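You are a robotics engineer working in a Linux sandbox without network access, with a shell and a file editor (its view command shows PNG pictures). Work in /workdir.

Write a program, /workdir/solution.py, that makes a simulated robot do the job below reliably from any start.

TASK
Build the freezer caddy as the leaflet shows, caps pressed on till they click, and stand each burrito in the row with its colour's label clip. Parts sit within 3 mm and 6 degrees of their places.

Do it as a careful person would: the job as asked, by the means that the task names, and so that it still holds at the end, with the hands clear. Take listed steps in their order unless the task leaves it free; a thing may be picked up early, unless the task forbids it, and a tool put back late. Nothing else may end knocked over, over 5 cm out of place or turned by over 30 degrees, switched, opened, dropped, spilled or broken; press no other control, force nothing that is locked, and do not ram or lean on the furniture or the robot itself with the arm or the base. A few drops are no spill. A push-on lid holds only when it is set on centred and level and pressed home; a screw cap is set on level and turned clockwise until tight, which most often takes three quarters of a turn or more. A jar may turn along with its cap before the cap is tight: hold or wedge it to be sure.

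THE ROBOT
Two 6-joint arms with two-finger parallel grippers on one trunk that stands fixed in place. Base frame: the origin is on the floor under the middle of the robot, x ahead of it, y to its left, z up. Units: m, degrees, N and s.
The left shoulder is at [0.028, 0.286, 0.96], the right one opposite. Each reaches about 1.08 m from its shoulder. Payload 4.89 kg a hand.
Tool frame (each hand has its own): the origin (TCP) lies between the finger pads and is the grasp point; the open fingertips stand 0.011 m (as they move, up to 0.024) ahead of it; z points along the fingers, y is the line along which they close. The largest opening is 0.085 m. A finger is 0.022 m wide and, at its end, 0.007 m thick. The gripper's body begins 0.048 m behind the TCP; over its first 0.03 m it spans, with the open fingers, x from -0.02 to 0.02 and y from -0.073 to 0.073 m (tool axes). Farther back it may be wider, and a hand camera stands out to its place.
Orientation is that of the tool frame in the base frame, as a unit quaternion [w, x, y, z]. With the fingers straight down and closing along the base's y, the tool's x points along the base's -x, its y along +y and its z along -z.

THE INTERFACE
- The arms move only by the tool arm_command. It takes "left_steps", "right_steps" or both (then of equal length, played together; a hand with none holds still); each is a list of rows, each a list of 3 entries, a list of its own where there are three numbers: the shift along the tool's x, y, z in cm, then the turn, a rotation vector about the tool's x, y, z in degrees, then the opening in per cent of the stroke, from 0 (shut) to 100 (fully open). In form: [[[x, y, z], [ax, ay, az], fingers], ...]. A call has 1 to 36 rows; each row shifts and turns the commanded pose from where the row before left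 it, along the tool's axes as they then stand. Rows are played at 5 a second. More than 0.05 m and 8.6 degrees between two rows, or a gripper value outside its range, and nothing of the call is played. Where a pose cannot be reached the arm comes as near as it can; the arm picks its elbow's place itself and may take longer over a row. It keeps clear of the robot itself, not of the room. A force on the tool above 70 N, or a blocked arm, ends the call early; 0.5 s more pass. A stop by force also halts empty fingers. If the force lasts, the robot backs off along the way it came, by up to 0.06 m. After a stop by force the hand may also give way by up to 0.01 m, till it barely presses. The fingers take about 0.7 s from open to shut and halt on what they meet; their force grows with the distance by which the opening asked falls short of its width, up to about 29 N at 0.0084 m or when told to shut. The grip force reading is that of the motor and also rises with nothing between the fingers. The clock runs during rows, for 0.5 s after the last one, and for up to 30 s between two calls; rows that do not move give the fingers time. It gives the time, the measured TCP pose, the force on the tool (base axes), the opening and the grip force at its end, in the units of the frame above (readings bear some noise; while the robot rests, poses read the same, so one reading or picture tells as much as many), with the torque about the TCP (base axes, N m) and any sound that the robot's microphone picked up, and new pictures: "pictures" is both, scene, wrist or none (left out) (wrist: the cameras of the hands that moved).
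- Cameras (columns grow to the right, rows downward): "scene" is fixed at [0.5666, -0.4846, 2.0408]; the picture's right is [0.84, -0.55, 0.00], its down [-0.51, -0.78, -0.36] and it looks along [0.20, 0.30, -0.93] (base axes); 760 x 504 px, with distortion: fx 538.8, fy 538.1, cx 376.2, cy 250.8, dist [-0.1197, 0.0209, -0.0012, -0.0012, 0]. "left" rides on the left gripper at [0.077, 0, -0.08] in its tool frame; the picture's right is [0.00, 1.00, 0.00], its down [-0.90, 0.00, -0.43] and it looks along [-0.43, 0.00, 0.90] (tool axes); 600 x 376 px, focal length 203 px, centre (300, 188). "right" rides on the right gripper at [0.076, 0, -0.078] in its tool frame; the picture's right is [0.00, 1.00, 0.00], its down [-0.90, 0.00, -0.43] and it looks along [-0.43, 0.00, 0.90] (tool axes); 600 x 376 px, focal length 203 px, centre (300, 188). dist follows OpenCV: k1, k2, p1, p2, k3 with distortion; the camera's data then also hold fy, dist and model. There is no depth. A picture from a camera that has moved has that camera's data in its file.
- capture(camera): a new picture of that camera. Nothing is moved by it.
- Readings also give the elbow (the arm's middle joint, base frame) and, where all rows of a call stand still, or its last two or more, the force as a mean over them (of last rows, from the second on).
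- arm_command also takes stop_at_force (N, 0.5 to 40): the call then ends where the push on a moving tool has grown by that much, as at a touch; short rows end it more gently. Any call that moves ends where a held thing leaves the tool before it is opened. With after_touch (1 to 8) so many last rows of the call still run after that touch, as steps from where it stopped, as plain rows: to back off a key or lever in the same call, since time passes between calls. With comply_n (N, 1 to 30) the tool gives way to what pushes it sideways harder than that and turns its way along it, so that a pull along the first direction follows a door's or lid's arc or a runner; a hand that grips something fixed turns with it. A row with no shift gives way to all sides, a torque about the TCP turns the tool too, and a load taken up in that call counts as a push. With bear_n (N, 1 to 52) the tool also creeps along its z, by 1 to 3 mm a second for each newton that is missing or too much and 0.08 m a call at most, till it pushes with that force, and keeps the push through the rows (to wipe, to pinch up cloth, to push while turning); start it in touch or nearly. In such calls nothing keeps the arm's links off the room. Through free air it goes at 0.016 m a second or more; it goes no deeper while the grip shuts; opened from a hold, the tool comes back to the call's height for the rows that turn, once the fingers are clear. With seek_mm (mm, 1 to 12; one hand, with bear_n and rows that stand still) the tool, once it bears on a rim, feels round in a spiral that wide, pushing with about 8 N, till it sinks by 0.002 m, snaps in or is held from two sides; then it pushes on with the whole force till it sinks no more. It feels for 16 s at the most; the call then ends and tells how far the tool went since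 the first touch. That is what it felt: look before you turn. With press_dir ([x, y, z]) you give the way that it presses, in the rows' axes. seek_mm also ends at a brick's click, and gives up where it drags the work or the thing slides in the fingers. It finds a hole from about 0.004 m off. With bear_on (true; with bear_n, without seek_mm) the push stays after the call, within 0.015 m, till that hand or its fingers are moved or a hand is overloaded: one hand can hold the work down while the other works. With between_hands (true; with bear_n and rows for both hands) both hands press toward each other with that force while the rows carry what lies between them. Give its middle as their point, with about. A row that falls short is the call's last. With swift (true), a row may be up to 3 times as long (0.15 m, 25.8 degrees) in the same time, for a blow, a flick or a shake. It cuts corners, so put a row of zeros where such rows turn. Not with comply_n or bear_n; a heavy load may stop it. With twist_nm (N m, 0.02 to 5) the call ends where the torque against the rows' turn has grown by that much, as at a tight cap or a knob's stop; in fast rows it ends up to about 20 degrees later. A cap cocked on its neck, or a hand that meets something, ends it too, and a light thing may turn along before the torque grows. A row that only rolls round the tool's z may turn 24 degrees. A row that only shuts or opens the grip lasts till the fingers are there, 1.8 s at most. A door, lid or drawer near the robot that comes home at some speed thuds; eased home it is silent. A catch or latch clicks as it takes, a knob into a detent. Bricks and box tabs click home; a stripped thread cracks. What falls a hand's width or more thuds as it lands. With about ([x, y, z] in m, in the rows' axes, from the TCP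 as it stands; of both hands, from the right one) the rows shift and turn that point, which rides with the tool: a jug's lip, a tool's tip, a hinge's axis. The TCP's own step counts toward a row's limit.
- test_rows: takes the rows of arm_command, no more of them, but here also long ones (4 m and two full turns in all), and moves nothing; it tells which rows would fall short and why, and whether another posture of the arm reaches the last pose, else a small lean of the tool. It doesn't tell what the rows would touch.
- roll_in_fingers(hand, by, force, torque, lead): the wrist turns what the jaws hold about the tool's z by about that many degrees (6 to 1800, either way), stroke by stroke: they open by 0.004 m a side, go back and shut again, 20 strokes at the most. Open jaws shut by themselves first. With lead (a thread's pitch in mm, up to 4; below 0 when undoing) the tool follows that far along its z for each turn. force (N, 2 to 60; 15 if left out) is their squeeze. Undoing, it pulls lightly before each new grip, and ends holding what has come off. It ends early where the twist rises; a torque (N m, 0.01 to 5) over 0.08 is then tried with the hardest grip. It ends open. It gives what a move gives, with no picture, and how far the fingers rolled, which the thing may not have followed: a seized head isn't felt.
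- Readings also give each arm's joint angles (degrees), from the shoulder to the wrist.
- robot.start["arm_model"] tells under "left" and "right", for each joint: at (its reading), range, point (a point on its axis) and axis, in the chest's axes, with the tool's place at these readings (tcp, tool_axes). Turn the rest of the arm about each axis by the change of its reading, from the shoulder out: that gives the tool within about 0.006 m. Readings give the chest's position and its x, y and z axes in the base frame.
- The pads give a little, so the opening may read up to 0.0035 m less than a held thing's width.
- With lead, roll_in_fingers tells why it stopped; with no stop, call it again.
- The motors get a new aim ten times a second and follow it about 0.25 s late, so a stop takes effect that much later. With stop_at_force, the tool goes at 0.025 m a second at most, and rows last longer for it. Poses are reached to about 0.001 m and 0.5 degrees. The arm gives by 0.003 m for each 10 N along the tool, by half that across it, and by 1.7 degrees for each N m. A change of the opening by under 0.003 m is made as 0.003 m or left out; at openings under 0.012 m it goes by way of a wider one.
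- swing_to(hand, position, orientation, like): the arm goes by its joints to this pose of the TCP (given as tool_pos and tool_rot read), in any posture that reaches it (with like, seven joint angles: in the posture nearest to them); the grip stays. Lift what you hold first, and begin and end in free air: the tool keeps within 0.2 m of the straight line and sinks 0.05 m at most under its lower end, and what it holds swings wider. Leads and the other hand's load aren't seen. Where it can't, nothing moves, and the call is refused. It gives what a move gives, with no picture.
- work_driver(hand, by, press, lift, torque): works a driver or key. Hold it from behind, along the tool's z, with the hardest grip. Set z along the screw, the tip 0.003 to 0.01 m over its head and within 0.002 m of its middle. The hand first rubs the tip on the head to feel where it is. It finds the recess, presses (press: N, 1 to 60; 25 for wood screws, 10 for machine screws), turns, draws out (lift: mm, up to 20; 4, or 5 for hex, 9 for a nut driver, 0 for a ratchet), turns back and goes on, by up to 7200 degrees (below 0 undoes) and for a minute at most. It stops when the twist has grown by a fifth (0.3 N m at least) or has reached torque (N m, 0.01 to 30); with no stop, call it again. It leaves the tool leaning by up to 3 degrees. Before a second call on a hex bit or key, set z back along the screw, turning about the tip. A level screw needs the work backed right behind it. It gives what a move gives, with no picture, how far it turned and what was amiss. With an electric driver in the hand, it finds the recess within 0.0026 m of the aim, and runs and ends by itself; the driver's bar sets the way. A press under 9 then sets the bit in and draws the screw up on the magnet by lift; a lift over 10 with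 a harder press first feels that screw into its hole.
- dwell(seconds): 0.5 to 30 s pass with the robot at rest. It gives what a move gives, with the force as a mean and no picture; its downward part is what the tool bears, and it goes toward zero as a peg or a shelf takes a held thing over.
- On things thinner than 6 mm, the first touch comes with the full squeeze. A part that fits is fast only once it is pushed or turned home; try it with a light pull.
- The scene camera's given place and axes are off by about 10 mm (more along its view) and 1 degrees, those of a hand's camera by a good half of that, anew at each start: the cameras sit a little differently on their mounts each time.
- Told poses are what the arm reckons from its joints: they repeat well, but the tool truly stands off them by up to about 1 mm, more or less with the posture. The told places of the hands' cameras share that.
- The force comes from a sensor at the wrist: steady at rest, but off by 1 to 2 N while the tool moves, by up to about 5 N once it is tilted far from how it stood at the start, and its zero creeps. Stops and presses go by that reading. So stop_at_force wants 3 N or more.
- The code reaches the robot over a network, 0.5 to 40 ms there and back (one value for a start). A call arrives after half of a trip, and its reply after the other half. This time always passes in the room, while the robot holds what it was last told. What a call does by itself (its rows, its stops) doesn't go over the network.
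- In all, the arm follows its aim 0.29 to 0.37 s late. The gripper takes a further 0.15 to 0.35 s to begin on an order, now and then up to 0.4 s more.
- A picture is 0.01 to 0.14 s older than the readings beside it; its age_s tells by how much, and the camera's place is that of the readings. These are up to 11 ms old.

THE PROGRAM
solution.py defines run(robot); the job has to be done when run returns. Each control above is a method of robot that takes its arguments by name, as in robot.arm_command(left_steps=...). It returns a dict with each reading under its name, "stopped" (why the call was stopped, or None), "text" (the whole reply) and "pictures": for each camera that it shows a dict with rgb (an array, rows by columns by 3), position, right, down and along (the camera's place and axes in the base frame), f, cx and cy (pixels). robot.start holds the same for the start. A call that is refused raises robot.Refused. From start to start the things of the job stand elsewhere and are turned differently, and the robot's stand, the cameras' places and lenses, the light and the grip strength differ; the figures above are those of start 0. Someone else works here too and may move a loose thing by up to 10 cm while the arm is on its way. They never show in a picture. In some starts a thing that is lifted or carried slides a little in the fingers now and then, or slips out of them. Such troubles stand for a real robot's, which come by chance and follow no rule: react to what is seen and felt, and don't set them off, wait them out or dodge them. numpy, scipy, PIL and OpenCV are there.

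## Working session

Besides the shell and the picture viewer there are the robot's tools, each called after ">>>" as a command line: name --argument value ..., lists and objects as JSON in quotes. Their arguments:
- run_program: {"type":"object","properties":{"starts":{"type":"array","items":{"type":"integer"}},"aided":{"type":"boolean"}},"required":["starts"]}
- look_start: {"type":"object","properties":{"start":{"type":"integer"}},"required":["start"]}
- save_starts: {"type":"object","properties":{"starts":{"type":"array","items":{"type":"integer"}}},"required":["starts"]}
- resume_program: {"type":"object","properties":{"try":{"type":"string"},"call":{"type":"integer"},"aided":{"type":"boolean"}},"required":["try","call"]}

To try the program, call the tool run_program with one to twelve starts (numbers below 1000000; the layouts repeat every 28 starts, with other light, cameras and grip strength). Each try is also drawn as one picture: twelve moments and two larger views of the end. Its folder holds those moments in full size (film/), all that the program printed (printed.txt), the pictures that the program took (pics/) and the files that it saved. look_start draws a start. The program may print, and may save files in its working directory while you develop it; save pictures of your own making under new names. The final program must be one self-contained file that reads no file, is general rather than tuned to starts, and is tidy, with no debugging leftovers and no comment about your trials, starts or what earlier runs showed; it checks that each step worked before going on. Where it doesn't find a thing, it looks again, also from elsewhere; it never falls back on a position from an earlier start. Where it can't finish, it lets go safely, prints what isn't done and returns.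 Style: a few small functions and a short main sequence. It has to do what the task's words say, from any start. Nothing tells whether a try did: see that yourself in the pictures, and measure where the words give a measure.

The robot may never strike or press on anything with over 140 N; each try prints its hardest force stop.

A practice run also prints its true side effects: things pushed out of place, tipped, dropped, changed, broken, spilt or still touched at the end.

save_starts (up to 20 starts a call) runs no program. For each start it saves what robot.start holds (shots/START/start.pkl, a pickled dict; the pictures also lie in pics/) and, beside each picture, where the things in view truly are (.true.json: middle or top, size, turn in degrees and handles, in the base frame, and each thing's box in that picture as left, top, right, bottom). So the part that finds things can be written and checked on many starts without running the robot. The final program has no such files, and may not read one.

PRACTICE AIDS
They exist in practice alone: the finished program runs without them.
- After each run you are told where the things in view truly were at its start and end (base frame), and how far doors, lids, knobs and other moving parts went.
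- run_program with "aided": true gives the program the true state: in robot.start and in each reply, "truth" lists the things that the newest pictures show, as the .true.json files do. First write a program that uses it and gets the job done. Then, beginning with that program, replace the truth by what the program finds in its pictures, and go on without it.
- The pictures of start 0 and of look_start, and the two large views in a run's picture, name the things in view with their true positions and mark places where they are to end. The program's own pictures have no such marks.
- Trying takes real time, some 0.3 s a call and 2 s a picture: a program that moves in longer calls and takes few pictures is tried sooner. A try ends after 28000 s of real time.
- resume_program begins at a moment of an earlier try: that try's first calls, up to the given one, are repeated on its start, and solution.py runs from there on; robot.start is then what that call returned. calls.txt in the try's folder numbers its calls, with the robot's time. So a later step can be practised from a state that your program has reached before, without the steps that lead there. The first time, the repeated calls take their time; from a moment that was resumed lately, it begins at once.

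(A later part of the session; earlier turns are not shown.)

```bash
cd /workdir && wc -l src/*.py && ls v | head -80 && cat build.py
```

```text
   98 src/a_geometry.py
  213 src/b_shapes.py
  160 src/c_arm.py
  300 src/d_vision.py
  199 src/e_plan.py
  108 src/f_bench.py
  134 src/g_survey.py
  383 src/h_handle.py
 1595 total
a.png
b.png
clipviews.pkl
fallen0.pkl
fallen1.pkl
m0.png
m12.png
m18.png
m24.png
m6.png
n1.py
o0.txt
o1.txt
o2.txt
o_018_start0.txt
o_018_start11.txt
o_018_start18.txt
o_018_start19.txt
o_018_start5.txt
o_018_start7.txt
src_015
src_016
src_016pre
src_018
src_023
src_025
src_027
t0.png
t15.png
world0.pkl
world11.pkl
world14.pkl
world15.pkl
world3.pkl
world9.pkl
import glob,sys,pickle,base64
s=''.join(open(f).read() for f in sorted(glob.glob('/workdir/src/*.py')))
if 'final' in sys.argv: s=''.join(l for l in s.splitlines(True) if '#DBG' not in l)
else:
    cfg=eval('dict(%s)'%','.join(sys.argv[1:]))
    if 'run' in cfg:
        sys.path.insert(0,'/workdir/dev'); import st
        f=open(st.rundir(cfg['run'])+'/state.pkl','rb')
        while True:
            a=f.tell(); n=st.U(f).load()[0]
            if n==cfg['n']: b=f.tell(); f.seek(a); cfg['state']=base64.b64encode(f.read(b-a)); break
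    s+='\n_CFG = %r\n'%cfg+open('/workdir/dev/tail.py').read()
    if cfg.get('p'): s=s.replace('[0, 35, -30, 15, 50]','[0, 35, -30]')
open('/workdir/solution.py','w').write(s); compile(s,'s','exec'); print(len(s.splitlines()),'lines')
```

```bash
cd /workdir && ls src && cat src/h_handle.py
```

```text
a_geometry.py
b_shapes.py
c_arm.py
d_vision.py
e_plan.py
f_bench.py
g_survey.py
h_handle.py


# ---------------------------------------------------------------- handling

def check_reach(arm, *poses):
    if not all(arm.reaches(pose, slack=5) for pose in poses):
        raise Misplanned(f"the {arm.name} arm would not reach")


def follow_part(bench, hold, part):
    """Look at the part with the hand that is about to grasp it; returns the hold for where it is now."""
    before, local = part.pose, part.local
    match = refit([bench.look(arm) for arm in (hold.arm, part.holder) if arm], part, bench.things, (8, 5, 3, 2))
    print("   before grasp", round(match, 2), offset(before, part.pose).round(1))  #DBG
    if match < MATCH:
        part.local = local
    if match < TRACE:
        raise Trouble(f"the {part.shape.name} is not where it was")
    motion = part.pose @ inv(before)
    return hold._replace(tool=motion @ hold.tool, away=motion @ hold.away, above=motion @ hold.above)


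def approach(bench, hold, part):
    """Bring the open fingers round a part, anew if it is not where it seemed to be; returns the hold."""
    seen = follow_part(bench, hold, part)
    for _ in range(3):
        hold = seen
        check_reach(hold.arm, hold.away, hold.tool, hold.above)
        hold.arm.move([hold.away, hold.tool], step=4, stop_at_force=6)
        seen = follow_part(bench, hold, part)
        if within(hold.tool, seen.tool, 5 + part.shape.rounding / 4, 10):
            return hold
    raise Trouble(f"the {part.shape.name} keeps moving")


def close_in(bench, hold, part):
    """Go to a part and shut the fingers on it; returns the hold as it was made."""
    arm, grasp = hold.arm, hold.grasp
    arm.grip(min(arm.opening, grasp.opening))
    bench.travel(arm, hold.away)
    arm.grip(grasp.opening)
    try:
        hold = approach(bench, hold, part)
        arm.settle(hold.tool)
        arm.grip(0)
        print("   gripped", round(arm.gap, 1), offset(hold.tool, arm.pose).round(1), arm.force)  #DBG
        if not -3.5 < arm.gap - grasp.width < 7:
            raise Trouble(f"the {part.shape.name} was not grasped")
    except Trouble:
        arm.grip(grasp.opening)
        arm.follow([arm.pose @ shift(z=offset(arm.pose, hold.away)[2])], step=15)
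        raise
    part.local, part.holder, arm.grasp, arm.sag = inv(grasp.pose), arm, grasp, part.shape.sag
    return hold


def take(bench, hold, part):
    """Grasp a part and lift it clear, unless it is in hand already."""
    if not part.holder:
        bench.stand_by(bench.other(hold.arm))
        hold.arm.move([close_in(bench, hold, part).above], step=10)


def post_lookout(bench, hold):
    """Bring the free hand's camera to where it sees the held part over its place, from another side if it can."""
    arm, lookout = hold.arm, bench.other(hold.arm)
    sweep = [link for tool in (hold.tool, hold.away) for link in arm.body(arm.posture(tool), hold.grasp.opening)]
    target = (2 * hold.pose + bench.base.pose)[:3, 3] / 3 + [0, 0, 20]
    heading = np.degrees(np.arctan2(*-(inv(bench.site) @ hold.tool)[1::-1, 0]))
    stops = product((260, 320, 400), (55, 45), (45, 30, 60, 15, 80))
    for distance, tilt, side in sorted(stops, key=lambda stop: abs(90 - lookout.side * stop[2] - heading) < 25):
        pose = lookout.looking(target, bench.site @ pointing(90 - lookout.side * side, tilt), distance)
        if lookout.reaches(pose) and bench.margin(lookout, pose, sweep) > 25:
            print("   lookout", distance, tilt, side)  #DBG
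            return bench.travel(lookout, pose)


def inspect(bench, arm, part, tight, starts, loose):
    """Refit the caddy and a part to both hands' pictures; returns how well the part matches.

    Small errors are allowed for first, then a caddy that was pushed, then a part that is far off."""
    views, base = (bench.look(arm), bench.look(bench.other(arm))), bench.base
    sights = list(product(views, {base, part, *bench.built()}))
    frames = {base: [1.5, 1.5, 0.7, 0, 0, 0.7], part: tight, views[1]: [1.2, 1.2, 1.2, 0.2, 0.2, 0.2]}
    before = [frame.local for frame in frames]  #DBG
    match = fit(sights, bench.things, frames)
    pushed = reconsider(bench, views, base, match[base], [base.local], [6, 6, 0, 0, 0, 3])
    if reconsider(bench, views, part, match[part], starts, loose) or pushed:
        print("   (reconsidered)", pushed, round(match[base], 2), round(match[part], 2))  #DBG
        match = fit(sights, bench.things, frames)
    print("   inspect @%d" % views[0].n, round(match[bench.base], 2), round(match[part], 2), *[offset(b, f.local).round(1) for b, f in zip(before, frames)][:2], truth_error(bench, part))  #DBG
    if match[base] < MATCH * 0.7:
        raise Trouble("the caddy is not where it was")
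    return match[part]


def find_in_hand(bench, arm, part):
    """See how the held part sits in the fingers, where it may have slid or swung; returns how well it matches."""
    swing, twist = 6 if part.shape.radius > 40 else 0.4, 4 if part.shape.rounding > 10 else 0.3
    starts = [inv(arm.pose) @ shift(z=-slide) @ arm.pose @ turn(y=swing * angle) @ part.local
              for slide, angle in product((0, 8, 16, 24), (0, 1.7, -1.7))]
    return inspect(bench, arm, part, [2, 0.3, 1, 0.2, 0.4, 0.2], starts, [5, twist / 2, 5, twist, swing, twist])


def lower(arm, part, tool, goal):
    """Push the held part straight down; tells whether it went home."""
    if part.shape is CAP:
        arm.follow([shift(z=-18) @ tool, tool], step=3, stop_at_force=20)
        return "snap" in arm.heard
    arm.follow([shift(z=-4) @ tool, tool], step=2, stop_at_force=4.5)
    return not arm.stopped or (part.pose - goal)[2, 3] < (8 if part.shape.radius > 40 else 4.5)


def let_go(hold, part, local, holder=None):
    """Open the fingers and draw them back."""
    arm = hold.arm
    arm.grip(hold.grasp.opening)
    part.local, part.holder = local, holder
    arm.move([arm.pose @ inv(hold.tool) @ hold.away], step=10)


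def check_seat(bench, arm, part):
    """See that a part has stayed in its place after the fingers left it."""
    seat, play = part.local, 3 if part.shape.rounding > 10 else 1
    match = inspect(bench, arm, part, [play, play, 0.7, play, play, 1],
                    [shift(z=lift) @ seat for lift in (0, 8, 16)], [play, play, 4, play, play, 1])
    if part.shape is not CAP and (match < TRACE or (part.local - seat)[2, 3] > 3 + 2 * play):
        part.attach(None)
        raise Trouble(f"the {part.shape.name} did not stay in its place")
    part.local = part.local if play > 1 else seat


def insert(bench, hold, part, goal):
    """Lower the held part into the caddy, trying a little to each side while it meets a rim."""
    arm, base = hold.arm, bench.base
    release, hover = inv(base.pose) @ hold.pose, shift(z=(hold.above - hold.tool)[2, 3])
    bench.travel(arm, arm.drawn_in(shift(z=arm.sag) @ hold.above))
    post_lookout(bench, hold)
    for x, y in part.shape.offsets:
        match = find_in_hand(bench, arm, part)
        tool = base.pose @ release @ shift(x, y) @ inv(part.local)
        if match < (MATCH if x or y else 0) or not within(inv(arm.grasp.pose), part.local, 45, 25):
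            raise Trouble(f"the {part.shape.name} sits badly in the fingers")
        check_reach(arm, hover @ tool, tool)
        arm.settle(hover @ tool)
        home = lower(arm, part, tool, base.pose @ goal)
        print("   lowered" if home else "   JAMMED", (x, y), bool(arm.stopped), arm.heard, offset(tool, arm.pose).round(1), arm.force, round(arm.gap, 1))  #DBG
        if home:
            break
        arm.move([hover @ tool], step=10)
    else:
        raise Trouble(f"the {part.shape.name} does not go home")
    let_go(hold, part, shift(z=(goal - release)[2, 3]) @ release, base)
    check_seat(bench, arm, part)


def free_spots(bench, part, claimed):
    """Other poses in which a part could rest, the handiest first. A panel stands only in a rack."""
    shape, obstacles = part.shape, bench.without(part)[1:] + claimed

    def cost(place):
        middle = placed(place, np.array([[0, 0, 20]]))
        space = min(thing.shape.distance(placed(inv(thing.pose), middle))[0] for thing in obstacles)
        return place[0, 3] + norm((place - part.pose)[:2, 3]) + 6 * max(shape.radius + 60 - space, 0)

    if shape in PANELS:
        others = [thing for thing in obstacles if thing.shape is not RACK]
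        yield from (slot for slot in bench.free_slots(SLOTS[:-1])
                    if clearance([Thing(shape, shift(z=lift) @ slot) for lift in (0, 50)], others) > 5)
    places = sorted((bench.site @ shift(x, y) for x in range(-520, 521, 40) for y in range(-120, 121, 40)), key=cost)
    for place, rest, yaw in product(places[:24:2], shape.rests[shape in PANELS:], range(0, 360, 30)):
        spot = place @ turn(z=yaw) @ rest
        if (clearance([Thing(shape, spot)], obstacles) > 15
                and not any(within(spot @ twin, part.pose, 30, 20) for twin in shape.twins)):
            yield spot


def check_spot(bench, arm, part):
    """See that a part is where it was left."""
    before = part.pose  #DBG
    match = refit([bench.look(arm)], part, bench.things, (14, 10, 6, 4, 2))
    print("   left at", round(match, 2), offset(before, part.pose).round(1), truth_error(bench, part))  #DBG
    if match < MATCH:
        raise Trouble(f"the {part.shape.name} did not stay where it was put")


def put_down(bench, hold, part):
    """Lower the held part till it rests and let it go. A panel is tried to each side until it enters its slot."""
    arm = hold.arm
    bench.travel(arm, arm.drawn_in(shift(z=arm.sag) @ hold.above))
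    for aside in (0, 2, -2, 4, -4):
        motion = shift(*hold.pose[:3, 1] * aside)
        arm.follow([motion @ hold.above, motion @ shift(z=-15) @ hold.tool], step=2, stop_at_force=4.5)
        if part.shape not in PANELS or (arm.pose - hold.tool)[2, 3] < 17:
            let_go(hold, part, motion @ hold.pose)
            return check_spot(bench, arm, part)
        arm.move([motion @ hold.above], step=10)
    raise Trouble(f"the {part.shape.name} does not go into the rack")


def set_aside(bench, part, goal=None, limit=np.inf, claimed=()):
    """Move a part to a free spot, if asked to one from where it can be taken to a goal at a limited cost.

    Tells whether there is such a spot."""
    shape, obstacles = part.shape, bench.without(part)
    takes = pickups(part, bench.arms, obstacles, shape.skews)

    def onward(spot):
        return direct(shape, pickups(Thing(shape, spot), bench.arms, obstacles), goal, obstacles, shape.drops)

    def plans():
        for spot in free_spots(bench, part, list(claimed)):
            then = [] if goal is None else onward(spot)
            now = then is not None and total_cost(then) < limit and direct(shape, takes, spot, obstacles)
            if now:
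                yield [*now, *then]

    plan = any(feasible(takes, obstacles)) and min(islice(plans(), 6), key=total_cost, default=None)
    if plan:
        print("MOVE", shape.name, describe(bench, part), "to", describe(bench, Thing(shape, plan[1].pose)), *map(describe_hold, plan))  #DBG
        take(bench, plan[0], part)
        put_down(bench, plan[1], part)
    return bool(plan)


def hand_over(bench, part, goal):
    """Pass a part from one hand to the other, into a grasp that suits its goal. Tells whether there is a way."""
    obstacles = bench.without(part)
    places = [placed(bench.site, np.array(place)) for place in product((-200, 0, 200), (-50,), (120, 170, 220))]
    takes = pickups(part, bench.arms, obstacles, part.shape.skews)
    plan = relay(part.shape, takes, goal, bench.arms, places, obstacles)
    if plan:
        print("PASS", part.shape.name, describe(bench, part), *map(describe_hold, plan), (inv(bench.site) @ plan[1].pose)[:3, 3])  #DBG
        first, give, receive = plan
        take(bench, first, part)
        bench.stand_by(receive.arm)
        bench.travel(give.arm, give.tool)
        close_in(bench, receive, part)
        give.arm.grip(give.grasp.opening)
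        give.arm.move([give.away], step=10)
        bench.stand_by(give.arm)
    return bool(plan)


def drag(bench, part, plan):
    """Slide a part along with the fingertips pressed on it, if there is a plan for that; tells whether there is."""
    if plan:
        arm, tool, motions, _ = plan
        print("DRAG", part.shape.name, describe(bench, part), "to", describe(bench, Thing(part.shape, motions[-1] @ part.pose)).split("TRUE")[0], len(motions), "of", len(plan.poses), arm.name, arm.posture(tool).round())  #DBG
        bench.stand_by(bench.other(arm))
        arm.grip(0)
        bench.travel(arm, shift(z=40) @ tool)
        arm.follow([shift(z=-10) @ tool], step=2, stop_at_force=3.5)
        print("   touched", offset(tool, arm.pose).round(1), arm.force)  #DBG
        arm.follow([motion @ arm.pose for motion in motions], step=7, bear_n=4, press_dir=list(-tool[2, :3]))
        print("   dragged", offset(motions[-1] @ tool, arm.pose).round(1), arm.force)  #DBG
        arm.move([shift(z=40) @ motions[-1] @ tool], step=10)
        part.local = motions[-1] @ part.pose
        check_spot(bench, arm, part)
    return bool(plan)


def make_room(bench, part):
    """Move a loose part that keeps this one from being grasped or dragged; if none does, drag it.

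    Tells whether there is a way."""
    others = [thing for thing in bench.loose_parts() if thing is not part]
    fixed = bench.without(part, *others)
    claims = [claim(hold.arm, [hold.tool, hold.away], hold.grasp.opening, part.shape, [shift(z=20) @ part.pose])
              for hold in feasible(pickups(part, bench.arms, fixed, part.shape.skews), fixed)]
    plan = not claims and haul(part, bench.site, bench.arms, fixed)
    if plan:
        claims = [claim(plan.arm, [motion @ plan.tool for motion in [STILL, *plan.motions]], 0, part.shape, plan.poses)]
    options = {tuple(thing for thing in others if clearance(claimed, [thing]) < 5): claimed for claimed in claims[::-1]}
    if plan and () in options:
        return drag(bench, part, plan)
    return any(set_aside(bench, thing, claimed=options[blocking])
               for blocking in sorted(options, key=len)[:6] for thing in blocking)


def rearrange(bench, parts, goal):
    """Make it easier to bring one of these parts to goal: by another grasp, by more room round it or by a drag."""
    ways = (hand_over, set_aside) if parts[0].shape in PANELS else (set_aside, hand_over)
    lying = [part for part in parts if not part.holder]
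    if not (any(way(bench, part, goal) for way in ways for part in parts)
            or any(make_room(bench, part) for part in lying)
            or any(drag(bench, part, haul(part, bench.site, bench.arms, bench.without(part))) for part in lying)):
        raise Trouble(f"the {parts[0].shape.name} is out of reach")


def easiest(bench, parts, goal):
    """The one of these like parts that is best taken straight to goal, and the holds for that, if there are any."""
    shape = parts[0].shape
    for skews in ((0,), shape.skews):
        plans = {part: direct(shape, pickups(part, bench.arms, bench.without(part), skews), goal,
                              bench.without(part), shape.drops) for part in parts}
        part = min(filter(plans.get, parts), key=lambda part: total_cost(plans[part]), default=None)
        if part:
            return part, plans[part]
    return None, None


def advance(bench, shape, goal):
    """Put a part of this shape into its place, or else where that can be done next."""
    target, loose = bench.base.pose @ goal, bench.loose(shape)
    parts = bench.loads() or [part for part in loose if part.askew] or loose
    if not parts:
        raise Trouble(f"no {shape.name} is in sight")
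    part, holds = easiest(bench, parts, target)
    if not holds:
        rearrange(bench, parts, target)
    elif total_cost(holds) < FAIR or not set_aside(bench, part, target, FAIR):
        print(shape.name, describe(bench, part), *map(describe_hold, holds))  #DBG
        take(bench, holds[0], part)
        insert(bench, holds[1], part, goal)


def recover(bench, side):
    """After trouble: feel what the hands still hold, lift them clear and look over everything again.

    A part other than a panel is then put down, to be grasped afresh."""
    for arm in bench.arms:
        for part in bench.held_by(arm):
            arm.sag = part.shape.sag * 2
            if not arm.still_holds():
                bench.things.remove(part)
        if bench.held_by(arm) or bench.margin(arm, arm.pose) < 8:
            arm.follow([shift(z=60) @ arm.pose], step=5, stop_at_force=8)
    views = look_round(bench, AROUND_BASE + OVER_COUNTER, side)
    relocate(bench, views)
    found = update(bench, views, anyhow=True)
    for thing in found:
        views += look_round(bench, CLOSE_UP, side, (inv(bench.site) @ thing.pose)[:3, 3])
    update(bench, views, anyhow=True, doubted=found)
    for part in bench.loads():
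        if part.shape not in PANELS:
            set_aside(bench, part)


def install(bench, shape, goal):
    """Work at one step until its part is in place."""
    trouble, sides = None, [0, 35, -30, 15, 50]
    for _ in range(25):
        try:
            if trouble:
                recover(bench, sides.pop(0))
            if not bench.filled(goal):
                advance(bench, shape, goal)
            if bench.filled(goal):
                return
            trouble = None
        except Trouble as error:
            print("TROUBLE", error, "@%d" % _R.n)  #DBG
            trouble = None if isinstance(error, Misplanned) else error
            if not sides:
                break
    raise trouble or Trouble(f"the {shape.name} is out of reach")


def withdraw(bench):
    """Put down whatever is still in hand and move the arms clear."""
    for part in bench.loads():
        with suppress(Trouble):
            set_aside(bench, part)
    for arm in bench.arms:
        with suppress(Trouble):
            for part in bench.held_by(arm):
                arm.follow([shift(z=-300) @ arm.pose], step=4, stop_at_force=5)
                arm.grip(arm.grasp.opening)
                part.attach(None)
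                arm.follow([arm.pose @ shift(z=-60)], step=10)
            bench.stand_by(arm)


def run(robot):
    bench = Bench(robot)
    try:
        update(bench, find_base(bench) + look_round(bench, OVER_COUNTER))
        for shape, goal in STEPS:
            install(bench, shape, goal)
    except Trouble as trouble:
        print(f"Stopped, as {trouble}. Not in place: {', '.join(shape.name for shape, _ in bench.missing())}.")
    withdraw(bench)
```

```bash
cd /workdir && cat src/a_geometry.py src/b_shapes.py src/c_arm.py
```

```text
"""Build the freezer caddy and fill it, with two arms and their hand cameras.

Lengths are in mm, angles in degrees, poses are 4 x 4 matrices in the robot's base frame.
The caddy's own frame lies on the counter under its middle: x to the right, y to the back.
"""
from collections import namedtuple
from contextlib import suppress
from functools import lru_cache
from heapq import heappop, heappush
from itertools import islice, product, takewhile

import cv2
import numpy as np
from numpy.linalg import inv, norm
from scipy.ndimage import gaussian_filter, maximum_filter, maximum_filter1d
from scipy.spatial.transform import Rotation


class Trouble(Exception):
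    """A step did not work out."""


class Misplanned(Trouble):
    """A closer look has shown that a step needs another plan."""


# ---------------------------------------------------------------- poses

def shift(x=0, y=0, z=0):
    pose = np.eye(4)
    pose[:3, 3] = x, y, z
    return pose


def turn(x=0, y=0, z=0):
    pose = np.eye(4)
    pose[:3, :3] = cv2.Rodrigues(np.radians([x, y, z]))[0]
    return pose


def nudge(amounts):
    """The pose for six numbers: a shift and a rotation vector."""
    return shift(*amounts[:3]) @ turn(*amounts[3:])


def offset(a, b):
    """The six numbers that lead from pose a to pose b, in a's axes."""
    step = inv(a) @ b
    return np.r_[step[:3, 3], Rotation.from_matrix(step[:3, :3]).as_rotvec(degrees=True)]


def within(a, b, distance, angle):
    way = offset(a, b)
    return norm(way[:3]) <= distance and norm(way[3:]) <= angle


def turned(pose, motion):
    """The pose after a motion about its own origin, along the outer axes."""
    return shift(*pose[:3, 3]) @ motion @ shift(*-pose[:3, 3]) @ pose


def placed(pose, points):
    return points @ pose[:3, :3].T + pose[:3, 3]


STILL = np.eye(4)
DOWN = turn(y=180)  # fingers down, camera on the side of -x


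def pointing(heading, tilt):
    """A tool orientation whose fingers lean by tilt toward heading."""
    return turn(z=heading) @ turn(y=-tilt) @ DOWN


class Frame:
    """A pose, given relative to whatever holds it."""

    def __init__(self, local, holder=None):
        self.local, self.holder = local, holder

    @property
    def pose(self):
        return self.holder.pose @ self.local if self.holder else self.local

    def attach(self, holder):
        self.local, self.holder = inv(holder.pose) @ self.pose if holder else self.pose, holder


class Thing(Frame):
    def __init__(self, shape, local, holder=None):
        super().__init__(local, holder)
        self.shape = shape

    @property
    def askew(self):
        """Whether it lies otherwise than on a level surface."""
        ups = [(twin @ inv(rest))[:3, 2] for twin, rest in product(self.shape.twins, self.shape.rests)]
        return (ups @ self.pose[2, :3]).max() < 1 - 1e-9


# ---------------------------------------------------------------- shapes

def block(x, y, z):
    """The corners of a box; a side is a range, or a width about zero."""
    return np.array(list(product(*[s if np.ndim(s) else (-s / 2, s / 2) for s in (x, y, z)])), float)


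def lathe(profile, x=0, y=0):
    angles = np.radians(np.arange(0, 360, 15))
    return np.array([(x + r * np.cos(a), y + r * np.sin(a), z) for r, z in profile for a in angles])


class Shape:
    """Convex pieces. Their boxes, with edges rounded off, stand in for them in tests of room and sight.

    Only the exact pieces are matched to pictures. The rests are the ways in which it can lie on the counter,
    the twins the turns that leave it as it is."""

    def __init__(self, name, colour, exact, rough=(), rounding=0, rests=(STILL,), twins=(STILL,)):
        self.name, self.colour, self.rounding, self.rests, self.twins = name, colour, rounding, rests, twins
        self.exact, self.pieces = exact, [*exact, *rough]
        low, high = np.array([p.min(0) for p in self.pieces]), np.array([p.max(0) for p in self.pieces])
        self.middles, self.halves = (low + high) / 2, (high - low) / 2
        self.corners = np.vstack(self.pieces)
        self.radius = norm(self.corners, axis=1).max()

    def distance(self, points):
        outside = abs(points[:, None] - self.middles) - self.halves + self.rounding
        return (norm(np.maximum(outside, 0), axis=2) + np.minimum(outside.max(2), 0)).min(1) - self.rounding

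    def entry(self, eye, rays):
        """After how many of its lengths each ray meets each piece."""
        rays = np.where(abs(rays) < 1e-6, 1e-6, rays)[:, None]
        middle, half = (self.middles - eye) / rays, (self.halves - self.rounding / 6) / abs(rays)
        near, far = (middle - half).max(2), (middle + half).min(2)
        return np.where((near < far) & (far > 0), near, np.inf)

    @lru_cache(None)
    def balls(self):
        """Balls that fill the shape, as rows of x, y, z and radius."""
        balls = []
        for middle, half in zip(self.middles, self.halves):
            radius = half.min()
            axes = [np.linspace(radius - h, h - radius, int(np.ceil(2 * (h - radius) / max(radius, 6))) + 1)
                    for h in half]
            balls += [(*(middle + p), radius) for p in product(*axes)]
            balls += [(*(middle + p), self.rounding) for p in block(*2 * (half - self.rounding))]
        return np.unique(np.round(balls, 2), axis=0)


def clearance(movers, obstacles):
    """The least distance between two sets of things, up to 40 mm."""
    centres = np.vstack([placed(mover.pose, mover.shape.balls()[:, :3]) for mover in movers])
    radii = np.concatenate([mover.shape.balls()[:, 3] for mover in movers])
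    least = 40
    for thing in obstacles:
        pose = thing.pose
        near = norm(centres - pose[:3, 3], axis=1) < thing.shape.radius + radii + max(least, 0)
        if near.any():
            least = min(least, (thing.shape.distance((centres[near] - pose[:3, 3]) @ pose[:3, :3]) - radii[near]).min())
    return least


# ---------------------------------------------------------------- the robot's shapes

OPEN = 85
PAD = [(10.8, -38), (10.8, -4), (9.5, -0.9), (6.5, 0.4)]  # half of a finger's outline, back from its tip
FOREARM = Shape("forearm", "", [block(80, 80, (0, 435))], rounding=40)
WRIST_BEAM = Shape("wrist", "", [block(84, 230, 84)], rounding=38)
WRIST_JOINT = Shape("wrist", "", [block((-58, 142), 84, 84)], rounding=34)
PALM = Shape("palm", "", [block(78, 78, (-300, -74))], rounding=30)
FITTINGS = Shape("camera and plug", "", [block((35, 100), 42, (-118, -72)), block((-57, -26), 38, (-122, -74))])


def fingertip(gap):
    """How far the fingertips stand ahead of the tool point."""
    return np.sqrt(57 ** 2 - (gap / 2 - 5.7) ** 2) - 32.5


@lru_cache(None)
def fingers(gap):
    half, tip = gap / 2 + 0.3, fingertip(gap)
    pads = [np.array([(side * x, s * y, tip + z) for x, z in PAD for side in (-1, 1) for y in (half, half + 6.4)])
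            for s in (-1, 1)]
    links = [block(40, max(gap + 62, 124), (-80, tip - 66))]
    for s in (-1, 1):
        links += [block(15, (s * (half + 6), s * (half + 12)), (tip - 38, tip - 6)),
                  block(34, (s * half * 0.75, s * (half + 27)), (tip - 51, tip - 39)),
                  block(39, (s * half * 0.4, s * (half + 36)), (tip - 66, tip - 51))]
    return Shape("fingers", "black", pads, links)


# ---------------------------------------------------------------- the kit

# graze is how far the shut fingertips may seem to reach into what the part lies on
Grasp = namedtuple("Grasp", "pose width opening cost graze", defaults=[0])


def grasp(point, heading, tilt, beyond, width, opening, cost=0):
    """A grasp whose fingertips reach this far beyond a point of the part."""
    return Grasp(shift(*point) @ pointing(heading, tilt) @ shift(z=beyond - fingertip(width)), width, opening, cost)


class Part(Shape):
    """A shape to be put into the caddy.

    marks tell its top from its bottom: each is a pale point, followed by points in full colour. They lie on face.
    sag is how far it may come to hang lower by sliding in the fingers.
    dither is how far along and across it is shifted at a rim that it meets on its way home.
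    drops are the heights from which it may slide home, skews the angles by which closing fingers may turn it."""

    def __init__(self, name, colour, exact, rests, twins, grasps, dither,
                 marks=(), face=(0, 1, 0), sag=0, rounding=0, drops=(0,), skews=()):
        super().__init__(name, colour, exact, rounding=rounding, rests=rests, twins=twins)
        self.grasps, self.marks, self.face, self.sag, self.drops = grasps, np.array(marks, float), face, sag, drops
        self.skews = sorted([0, *skews, *np.negative(skews)], key=abs)
        pattern = [(0, 0), (1, 0), (-1, 0), (0, 1), (0, -1), (2, 0), (-2, 0), (1, 1), (-1, -1), (0, 2), (0, -2)]
        self.offsets = list(dict.fromkeys((x * dither[0], y * dither[1]) for x, y in pattern))


HALF_TURN = [STILL, turn(z=180)]
ANY_TURN = [turn(z=angle) for angle in range(0, 360, 15)]


def panel(name, colour, length, notches, ears=0):
    pieces = [block(length, 4, 60)] + [block(length + 2 * ears, 4, (10.5, 30))] * (ears > 0)
    spots = [x for x in (0, 6, -12, -24, 24, -51, -60) if abs(x) < length / 2 - 20]
    from_top = [grasp((x * (np.sign(tilt) or 1), 0, 30 - depth), 0, tilt, depth, 4, 21, abs(x) / 4 + 14 - depth)
                for tilt in (0, 15, -15, 25, -25, 35, -35, 45, -45) for x in spots for depth in (14, 8)]
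    from_below = [grip._replace(pose=turn(y=180) @ grip.pose) for grip in from_top[::3]]
    from_ends = [grasp((side * (12 - length / 2), 0, z), 0, side * tilt, 10, 4, 21, 20)
                 for side in (1, -1) for tilt in (60, 90, 120) for z in (0, 15, -15)]
    at_corners = [grasp((side * (5 - length / 2 - ears * (z > 0)), 0, z), 0, side * (90 - 2 * z + tilt), 4, 4, 14, 60)
                  for side in (1, -1) for z in (24, -24) for tilt in (0, 25, -25, 50, -50)]
    by_edges = [grasp((x, 0, depth + abs(tilt) / 8), 0, tilt, 0, 60, opening,
                      abs(x) / 4 + abs(tilt) / 2 + depth + OPEN - opening)
                for x in (0, -20, 20, -40, 40, -56, 56, -70, 70) if abs(x) < length / 2 - 10
                for tilt in (0, 15, -15, 30, -30) for depth in (-8, -2.3) for opening in (76, 70)]
    by_edges = [grip._replace(pose=turn(x=-90) @ grip.pose, graze=5) for grip in by_edges]
    marks = [[(x + aside, 1, z) for aside in (0, -7, 7)]
             for x, depth in notches for z in np.linspace(depth, np.sign(depth) * 27, 5)]
    return Part(name, colour, pieces, [shift(z=38), shift(z=2) @ turn(x=90)], HALF_TURN,
                from_top + from_below + from_ends + at_corners + by_edges, (2, 1.5), marks, sag=25, skews=(3, 6))


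def cap():
    grasps = [grasp((0, 0, -5 + 11 * abs(np.sin(np.radians(tilt)))), 0, tilt, 0, 24, 38)
              for tilt in (0, 10, 20, 30, 40, 50, -15, -30)]
    grasps += [grasp((0, 0, 0), 0, tilt, 7, 24, 38) for tilt in (90, 130, -130, 150, 180)]
    profile = [(12, -8), (12, 6.3), (11.5, 7.5), (10.3, 8)]
    rests = [shift(z=8), shift(z=12) @ turn(x=90), shift(z=8) @ turn(x=180)]
    hole = [[point, (0, 0, -6)] for point in lathe([(8, -8)])]
    return Part("cap", "black", [lathe(profile)], rests, ANY_TURN, grasps, (1.5, 1.5), hole, (0, 0, -1), rounding=4)


def clip(colour):
    by_faces = [grasp((0, 0, 9), 0, tilt, 8, 10, 22) for tilt in (0, 15, 30, 45, -15, -30, 60, -60)]
    by_faces += [grasp((0, 0, 0), 0, tilt, 4, 10, 22) for tilt in (90, -90, 135, -135, 180)]
    by_ends = [grasp((0, y, z), heading, tilt * heading / 90, 0, 40, 54, 80) for heading in (90, -90)
               for y, z, tilt in ((0, 3, 0), (3, 6, 20), (2, 4, 35), (-5.5, 2, 45),
                                  (-5, 1, 55), (-2, 0, 90), (-5.5, 0, 135), (0, -3, 180))]
    rests = [shift(z=17), shift(z=5) @ turn(x=90)]
    label = [[(x, 5, z), (x, 5, -z)] for x in range(-14, 15, 2) for z in (7, 9, 11)]
    body = np.r_[block(40, 9.6, (-13, 17)), block(38, 9, (-15.2, 0))]
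    return Part(colour + " clip", colour, [body], rests, HALF_TURN, by_faces + by_ends, (0, 1.2), label,
                drops=(0, 4, 8))


def burrito(colour):
    roll = lathe([(r, z * end) for r, z in ((21, 40), (19.8, 47), (17, 52.5), (11, 55)) for end in (-1, 1)])
    grasps = [grasp((0, 0, z), 0, tilt * side, beyond, 42, 52, abs(z - 30) / 4 + 12 - beyond)
              for z in (35, 28, 10) for tilt in (30, 37, 45, 60, 90) for side in (1, -1) for beyond in (12, 6)]
    twins = [twin @ end for twin in ANY_TURN for end in (STILL, turn(x=180))]
    return Part(colour + " burrito", colour, [roll], [shift(z=21) @ turn(x=90)], twins, grasps, (3, 3),
                sag=8, rounding=19, drops=(0, 8, 16, 24), skews=(10, 20, 30, 40))


COUNTER = 910  # its height
CORNERS = list(product((-1, 1), (1, -1)))
SLOTS = (75, 25, -25, -75)  # one rack has a mere plate in place of the last
TOP = Shape("counter", "", [block(3000, 3000, (-100, 0))])
LEAFLET = Shape("leaflet", "paper", [block(420, (-1, 150), (0, 297))])
LEAFLET_FOOT = Shape("leaflet", "paper", [block(420, (0, 170), (0, 2)), block(420, (40, 170), (0, 60))])
RACK = Shape("rack", "wood", [block(90, 200, (0, 8))] + [block(90, (y - 9, y + 9), (8, 31)) for y in SLOTS],
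             [block(118, (-82.5, -78.5), (8, 33))])
RACK_LOAD = Shape("whatever stands in a rack", "wood", [block(184, (y - 3, y + 3), (8, 68)) for y in SLOTS])
BASE = Shape("base", "grey", [block(199.6, 143.6, (0, 12))]
             + [block((76.2 * x, 91.8 * x), (48.3 * y, 63.7 * y), (12, 72)) for x, y in CORNERS]
             + [lathe([(4, 72), (4, 77), (3.5, 79), (2, 80.5)], 86 * x, 58 * y) for x, y in CORNERS])
SIDE_PANEL = panel("side panel", "blue", 161, [(-28, 13), (28, 13)])
END_PANEL = panel("end panel", "blue", 105, [(0, 13)])
SHORT_DIVIDER = panel("short divider", "white", 107, [(0, 3)], ears=10.5)
LONG_DIVIDER = panel("long divider", "white", 163, [(-28, -3), (28, -3)], ears=10.5)
PANELS = SIDE_PANEL, END_PANEL, SHORT_DIVIDER, LONG_DIVIDER
CAP = cap()
RED_CLIP, GREEN_CLIP = clip("red"), clip("green")
RED_BURRITO, GREEN_BURRITO = burrito("red"), burrito("green")

# The leaflet's steps: what goes where in the caddy's frame.
STEPS = ([(SIDE_PANEL, shift(0, y, 42)) for y in (56, -56)]
         + [(END_PANEL, shift(x, 0, 42) @ turn(z=90)) for x in (84, -84)]
         + [(SHORT_DIVIDER, shift(x, 0, 42) @ turn(z=90)) for x in (-28, 28)]
         + [(LONG_DIVIDER, shift(0, 0, 42))]
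         + [(CAP, shift(86 * x, 58 * y, 80.5)) for x, y in CORNERS]
         + [(RED_CLIP, shift(0, -56, 73)), (GREEN_CLIP, shift(0, 56, 73))]
         + [(RED_BURRITO, shift(x, -28, 67)) for x in (56, 0, -56)]
         + [(GREEN_BURRITO, shift(x, 28, 67)) for x in (-56, 0, 56)])

# Large things are looked for first, since a part of one could pass for a small one.
SEARCH_ORDER = ([RACK] * 2 + [SIDE_PANEL] * 2 + [END_PANEL] * 2 + [LONG_DIVIDER] + [SHORT_DIVIDER] * 2
                + [RED_BURRITO] * 3 + [GREEN_BURRITO] * 3 + [RED_CLIP, GREEN_CLIP] + [CAP] * 4)


# ---------------------------------------------------------------- arms

UPPER, FORE, WRIST, SIDE, HAND = 425, 392, 100, 134, 242  # link lengths


def camera_pose(picture):
    pose = shift(*np.multiply(picture["position"], 1000))
    axes = np.column_stack([picture[key] for key in ("right", "down", "along")])
    pose[:3, :3] = Rotation.from_matrix(axes).as_matrix()
    return pose


class Arm:
    """One arm: its readings, its kinematics and its moves.

    A posture is (heading, shoulder, elbow, hand pitch, hand lean, hand spin)."""

    def __init__(self, robot, name):
        self.robot, self.name, self.side = robot, name, 1 if name == "left" else -1
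        self.foot = shift(60, 420 * self.side, 960)
        self.home = shift(450, 380 * self.side, 1200) @ DOWN
        self.opening, self.grasp, self.sag, self.cast, self.heard = OPEN, None, 0, None, ""
        self.read(robot.start)
        self.told_mount = inv(self.pose) @ camera_pose(robot.start["pictures"][name])
        self.mount = Frame(self.told_mount)

    def read(self, reply):
        w, x, y, z = reply[self.name + "_tool_rot"]
        self.pose = shift(*np.multiply(reply[self.name + "_tool_pos"], 1000))
        self.pose[:3, :3] = Rotation.from_quat([x, y, z, w]).as_matrix()
        self.gap = reply[self.name + "_finger_gap"] * 1000
        self.force = np.array(reply[self.name + "_wrist_force"])  #DBG
        self.stopped, self.heard = reply["stopped"], self.heard + str(reply.get("heard", ""))

    def posture(self, pose):
        wrist = placed(inv(self.foot) @ pose, np.array([0, 0, -HAND]))
        out = np.sqrt(max(wrist[0] ** 2 + wrist[1] ** 2 - SIDE ** 2, 1))
        heading = np.degrees(np.arctan2(wrist[1], wrist[0]) + self.side * np.arctan2(SIDE, out))
        hand = turn(z=-heading) @ pose @ DOWN
        pitch, lean = np.arctan2(hand[0, 2], hand[2, 2]), -np.arcsin(np.clip(hand[1, 2], -1, 1))
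        spin = np.arctan2(hand[1, 0], hand[1, 1])
        out, up = out - WRIST * np.cos(pitch), wrist[2] + WRIST * np.sin(pitch)
        elbow = np.arccos(np.clip((out ** 2 + up ** 2 - UPPER ** 2 - FORE ** 2) / (2 * UPPER * FORE), -1, 1))
        shoulder = np.arctan2(out, up) - np.arctan2(FORE * np.sin(elbow), UPPER + FORE * np.cos(elbow))
        return np.r_[heading, np.degrees([shoulder, elbow, pitch, lean, spin])]

    def links(self, posture):
        """The poses of forearm, wrist and tool."""
        heading, shoulder, elbow, pitch, lean, spin = posture
        forearm = self.foot @ turn(z=heading) @ turn(y=shoulder) @ shift(z=UPPER) @ turn(y=elbow)
        wrist = forearm @ shift(0, -self.side * SIDE, FORE) @ turn(y=pitch - shoulder - elbow)
        return forearm, wrist, wrist @ shift(WRIST) @ turn(x=lean) @ turn(z=spin) @ DOWN @ shift(z=HAND)

    def body(self, posture, gap):
        """The arm's parts, the fingers first."""
        forearm, wrist, tool = self.links(posture)
        return [Thing(fingers(round(gap)), tool), Thing(FITTINGS, tool), Thing(PALM, tool), Thing(WRIST_JOINT, wrist),
                Thing(WRIST_BEAM, wrist @ shift(y=self.side * SIDE / 2)), Thing(FOREARM, forearm)]

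    def reaches(self, pose, slack=0):
        _, _, elbow, _, lean, spin = self.posture(pose)
        return 13 - slack < elbow < 150 + slack and abs(lean) < 70 + slack and abs(spin) < 168 + slack

    def strain(self, pose):
        """How awkward a pose is for the arm."""
        _, _, elbow, _, _, spin = self.posture(pose)
        tilt, roll = np.degrees(np.arccos(np.clip(-pose[2, 2], -1, 1))), abs(np.degrees(np.arcsin(pose[2, 1])))
        return tilt / 6 + tilt ** 2 / 200 + roll + max(28 - elbow, 0) + abs(spin) / 20 + max(abs(spin) - 130, 0) / 2

    def looking(self, target, orientation, distance):
        """The tool pose that shows a target from this distance, or from as near as the arm reaches."""
        sight = orientation[:3, :3] @ [-0.14, 0, 0.99]
        camera = shift(*target - distance * sight - orientation[:3, 3]) @ orientation
        return self.drawn_in(camera @ shift(*-self.told_mount[:3, 3]))

    def drawn_in(self, pose):
        """The pose, brought toward the shoulder as far as is needed to reach it."""
        toward_shoulder = (self.foot - pose)[:2, 3] / 100
        return next(filter(self.reaches, (shift(*toward_shoulder * back) @ pose for back in range(40))), pose)

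    def raised(self, posture, height):
        """The posture with the shoulder turned back until the tool is this high."""
        while self.links(posture)[2][2, 3] < height and posture[1] > -30:
            posture = posture - [0, 1, 0, 0, 0, 0]
        return posture

    def arc(self, postures):
        """Tool poses, a row apart, along a path that is straight in the joints."""
        poses = []
        for a, b in zip(postures, postures[1:]):
            change = abs(b - a)
            count = int(max(change[:3].sum() / 3.5, norm(change[3:]) / 6.5 + change[0] / 8)) + 1
            shares = [0.3, *range(1, count), count - 0.3, count] if change.any() else []
            poses += [self.links(a + (b - a) * share / count)[2] for share in shares]
        return poses

    def skim(self, track, goal, free):
        """Yields the lowest route along a track on the counter that is free for a sagging load, if there is one."""
        start, end = self.posture(self.pose), self.posture(goal)
        run = np.r_[0, np.cumsum(norm(np.diff(track, axis=0), axis=1) + 0.01)]
        floor, poses, heights = min(self.pose[2, 3], goal[2, 3] - self.sag), [], []
        for share in np.linspace(0, 1, int(max(run[-1] / 22, norm(end - start) / 8)) + 2):
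            pose = self.links(start + (end - start) * share)[2]
            pose[:3, 3] = *(np.interp(share * run[-1], run, line) for line in np.transpose(track)), 0
            clear = (z for z in floor + np.arange(0, 250, 12) if free(self.drawn_in(shift(z=z) @ pose)))
            heights.append(self.sag + next(clear, np.inf))
            poses.append(pose)
        heights[0], heights[-1] = self.pose[2, 3], goal[2, 3]
        heights = maximum_filter1d(heights, 3)
        if np.isfinite(heights).all():
            poses = [self.drawn_in(shift(z=z) @ pose) for z, pose in zip(heights, poses)]
            if all(map(self.reaches, poses)):
                yield poses + [goal]

    def play(self, rows, **options):
        self.heard = ""
        for first in range(0, len(rows), 36):
            try:
                self.read(self.robot.arm_command(**{self.name + "_steps": rows[first:first + 36]}, **options))
            except self.robot.Refused as refusal:
                raise Trouble(f"a move was refused: {refusal}")
            if self.stopped and "left the tool" in self.stopped:
                raise Trouble(f"something slipped out of the {self.name} hand")
            if self.stopped:
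                return

    def follow(self, poses, step=45, rest=1, **options):
        """Move through these poses in straight lines."""
        rows, here, fingers = [], self.pose, self.opening / OPEN * 100
        for goal in poses:
            way = offset(here, goal)
            count = int(max(norm(way[:3]) / step, norm(way[3:]) / 8.3)) + 1
            for i in range(count):
                stride = turn(*way[3:] * i / count)[:3, :3].T @ way[:3] / count
                rows.append([list(stride / 10), list(way[3:] / count), fingers])
            here = goal
        self.play(rows + [[[0, 0, 0], [0, 0, 0], fingers]] * rest, **options)

    def move(self, poses, step=45, **options):
        """Follow poses through free air."""
        self.follow(poses, step, **options)
        if self.stopped or not within(self.pose, poses[-1], 5, 3):
            raise Trouble(f"the {self.name} arm did not arrive: {self.stopped or 'it fell short'}")

    def settle(self, pose):
        """Move to a pose nearby, as exactly as the arm can."""
        for _ in range(3):
            if not within(self.pose, pose, 0.6, 0.35):
                self.follow([pose], step=20)

    def grip(self, opening):
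        if opening != self.opening:
            self.opening = opening
            self.play([[[0, 0, 0], [0, 0, 0], opening / OPEN * 100]])

    def still_holds(self):
        self.play([[[0, 0, 0], [0, 0, 0], 0]] * 5)
        return self.gap > self.grasp.width - 3
```

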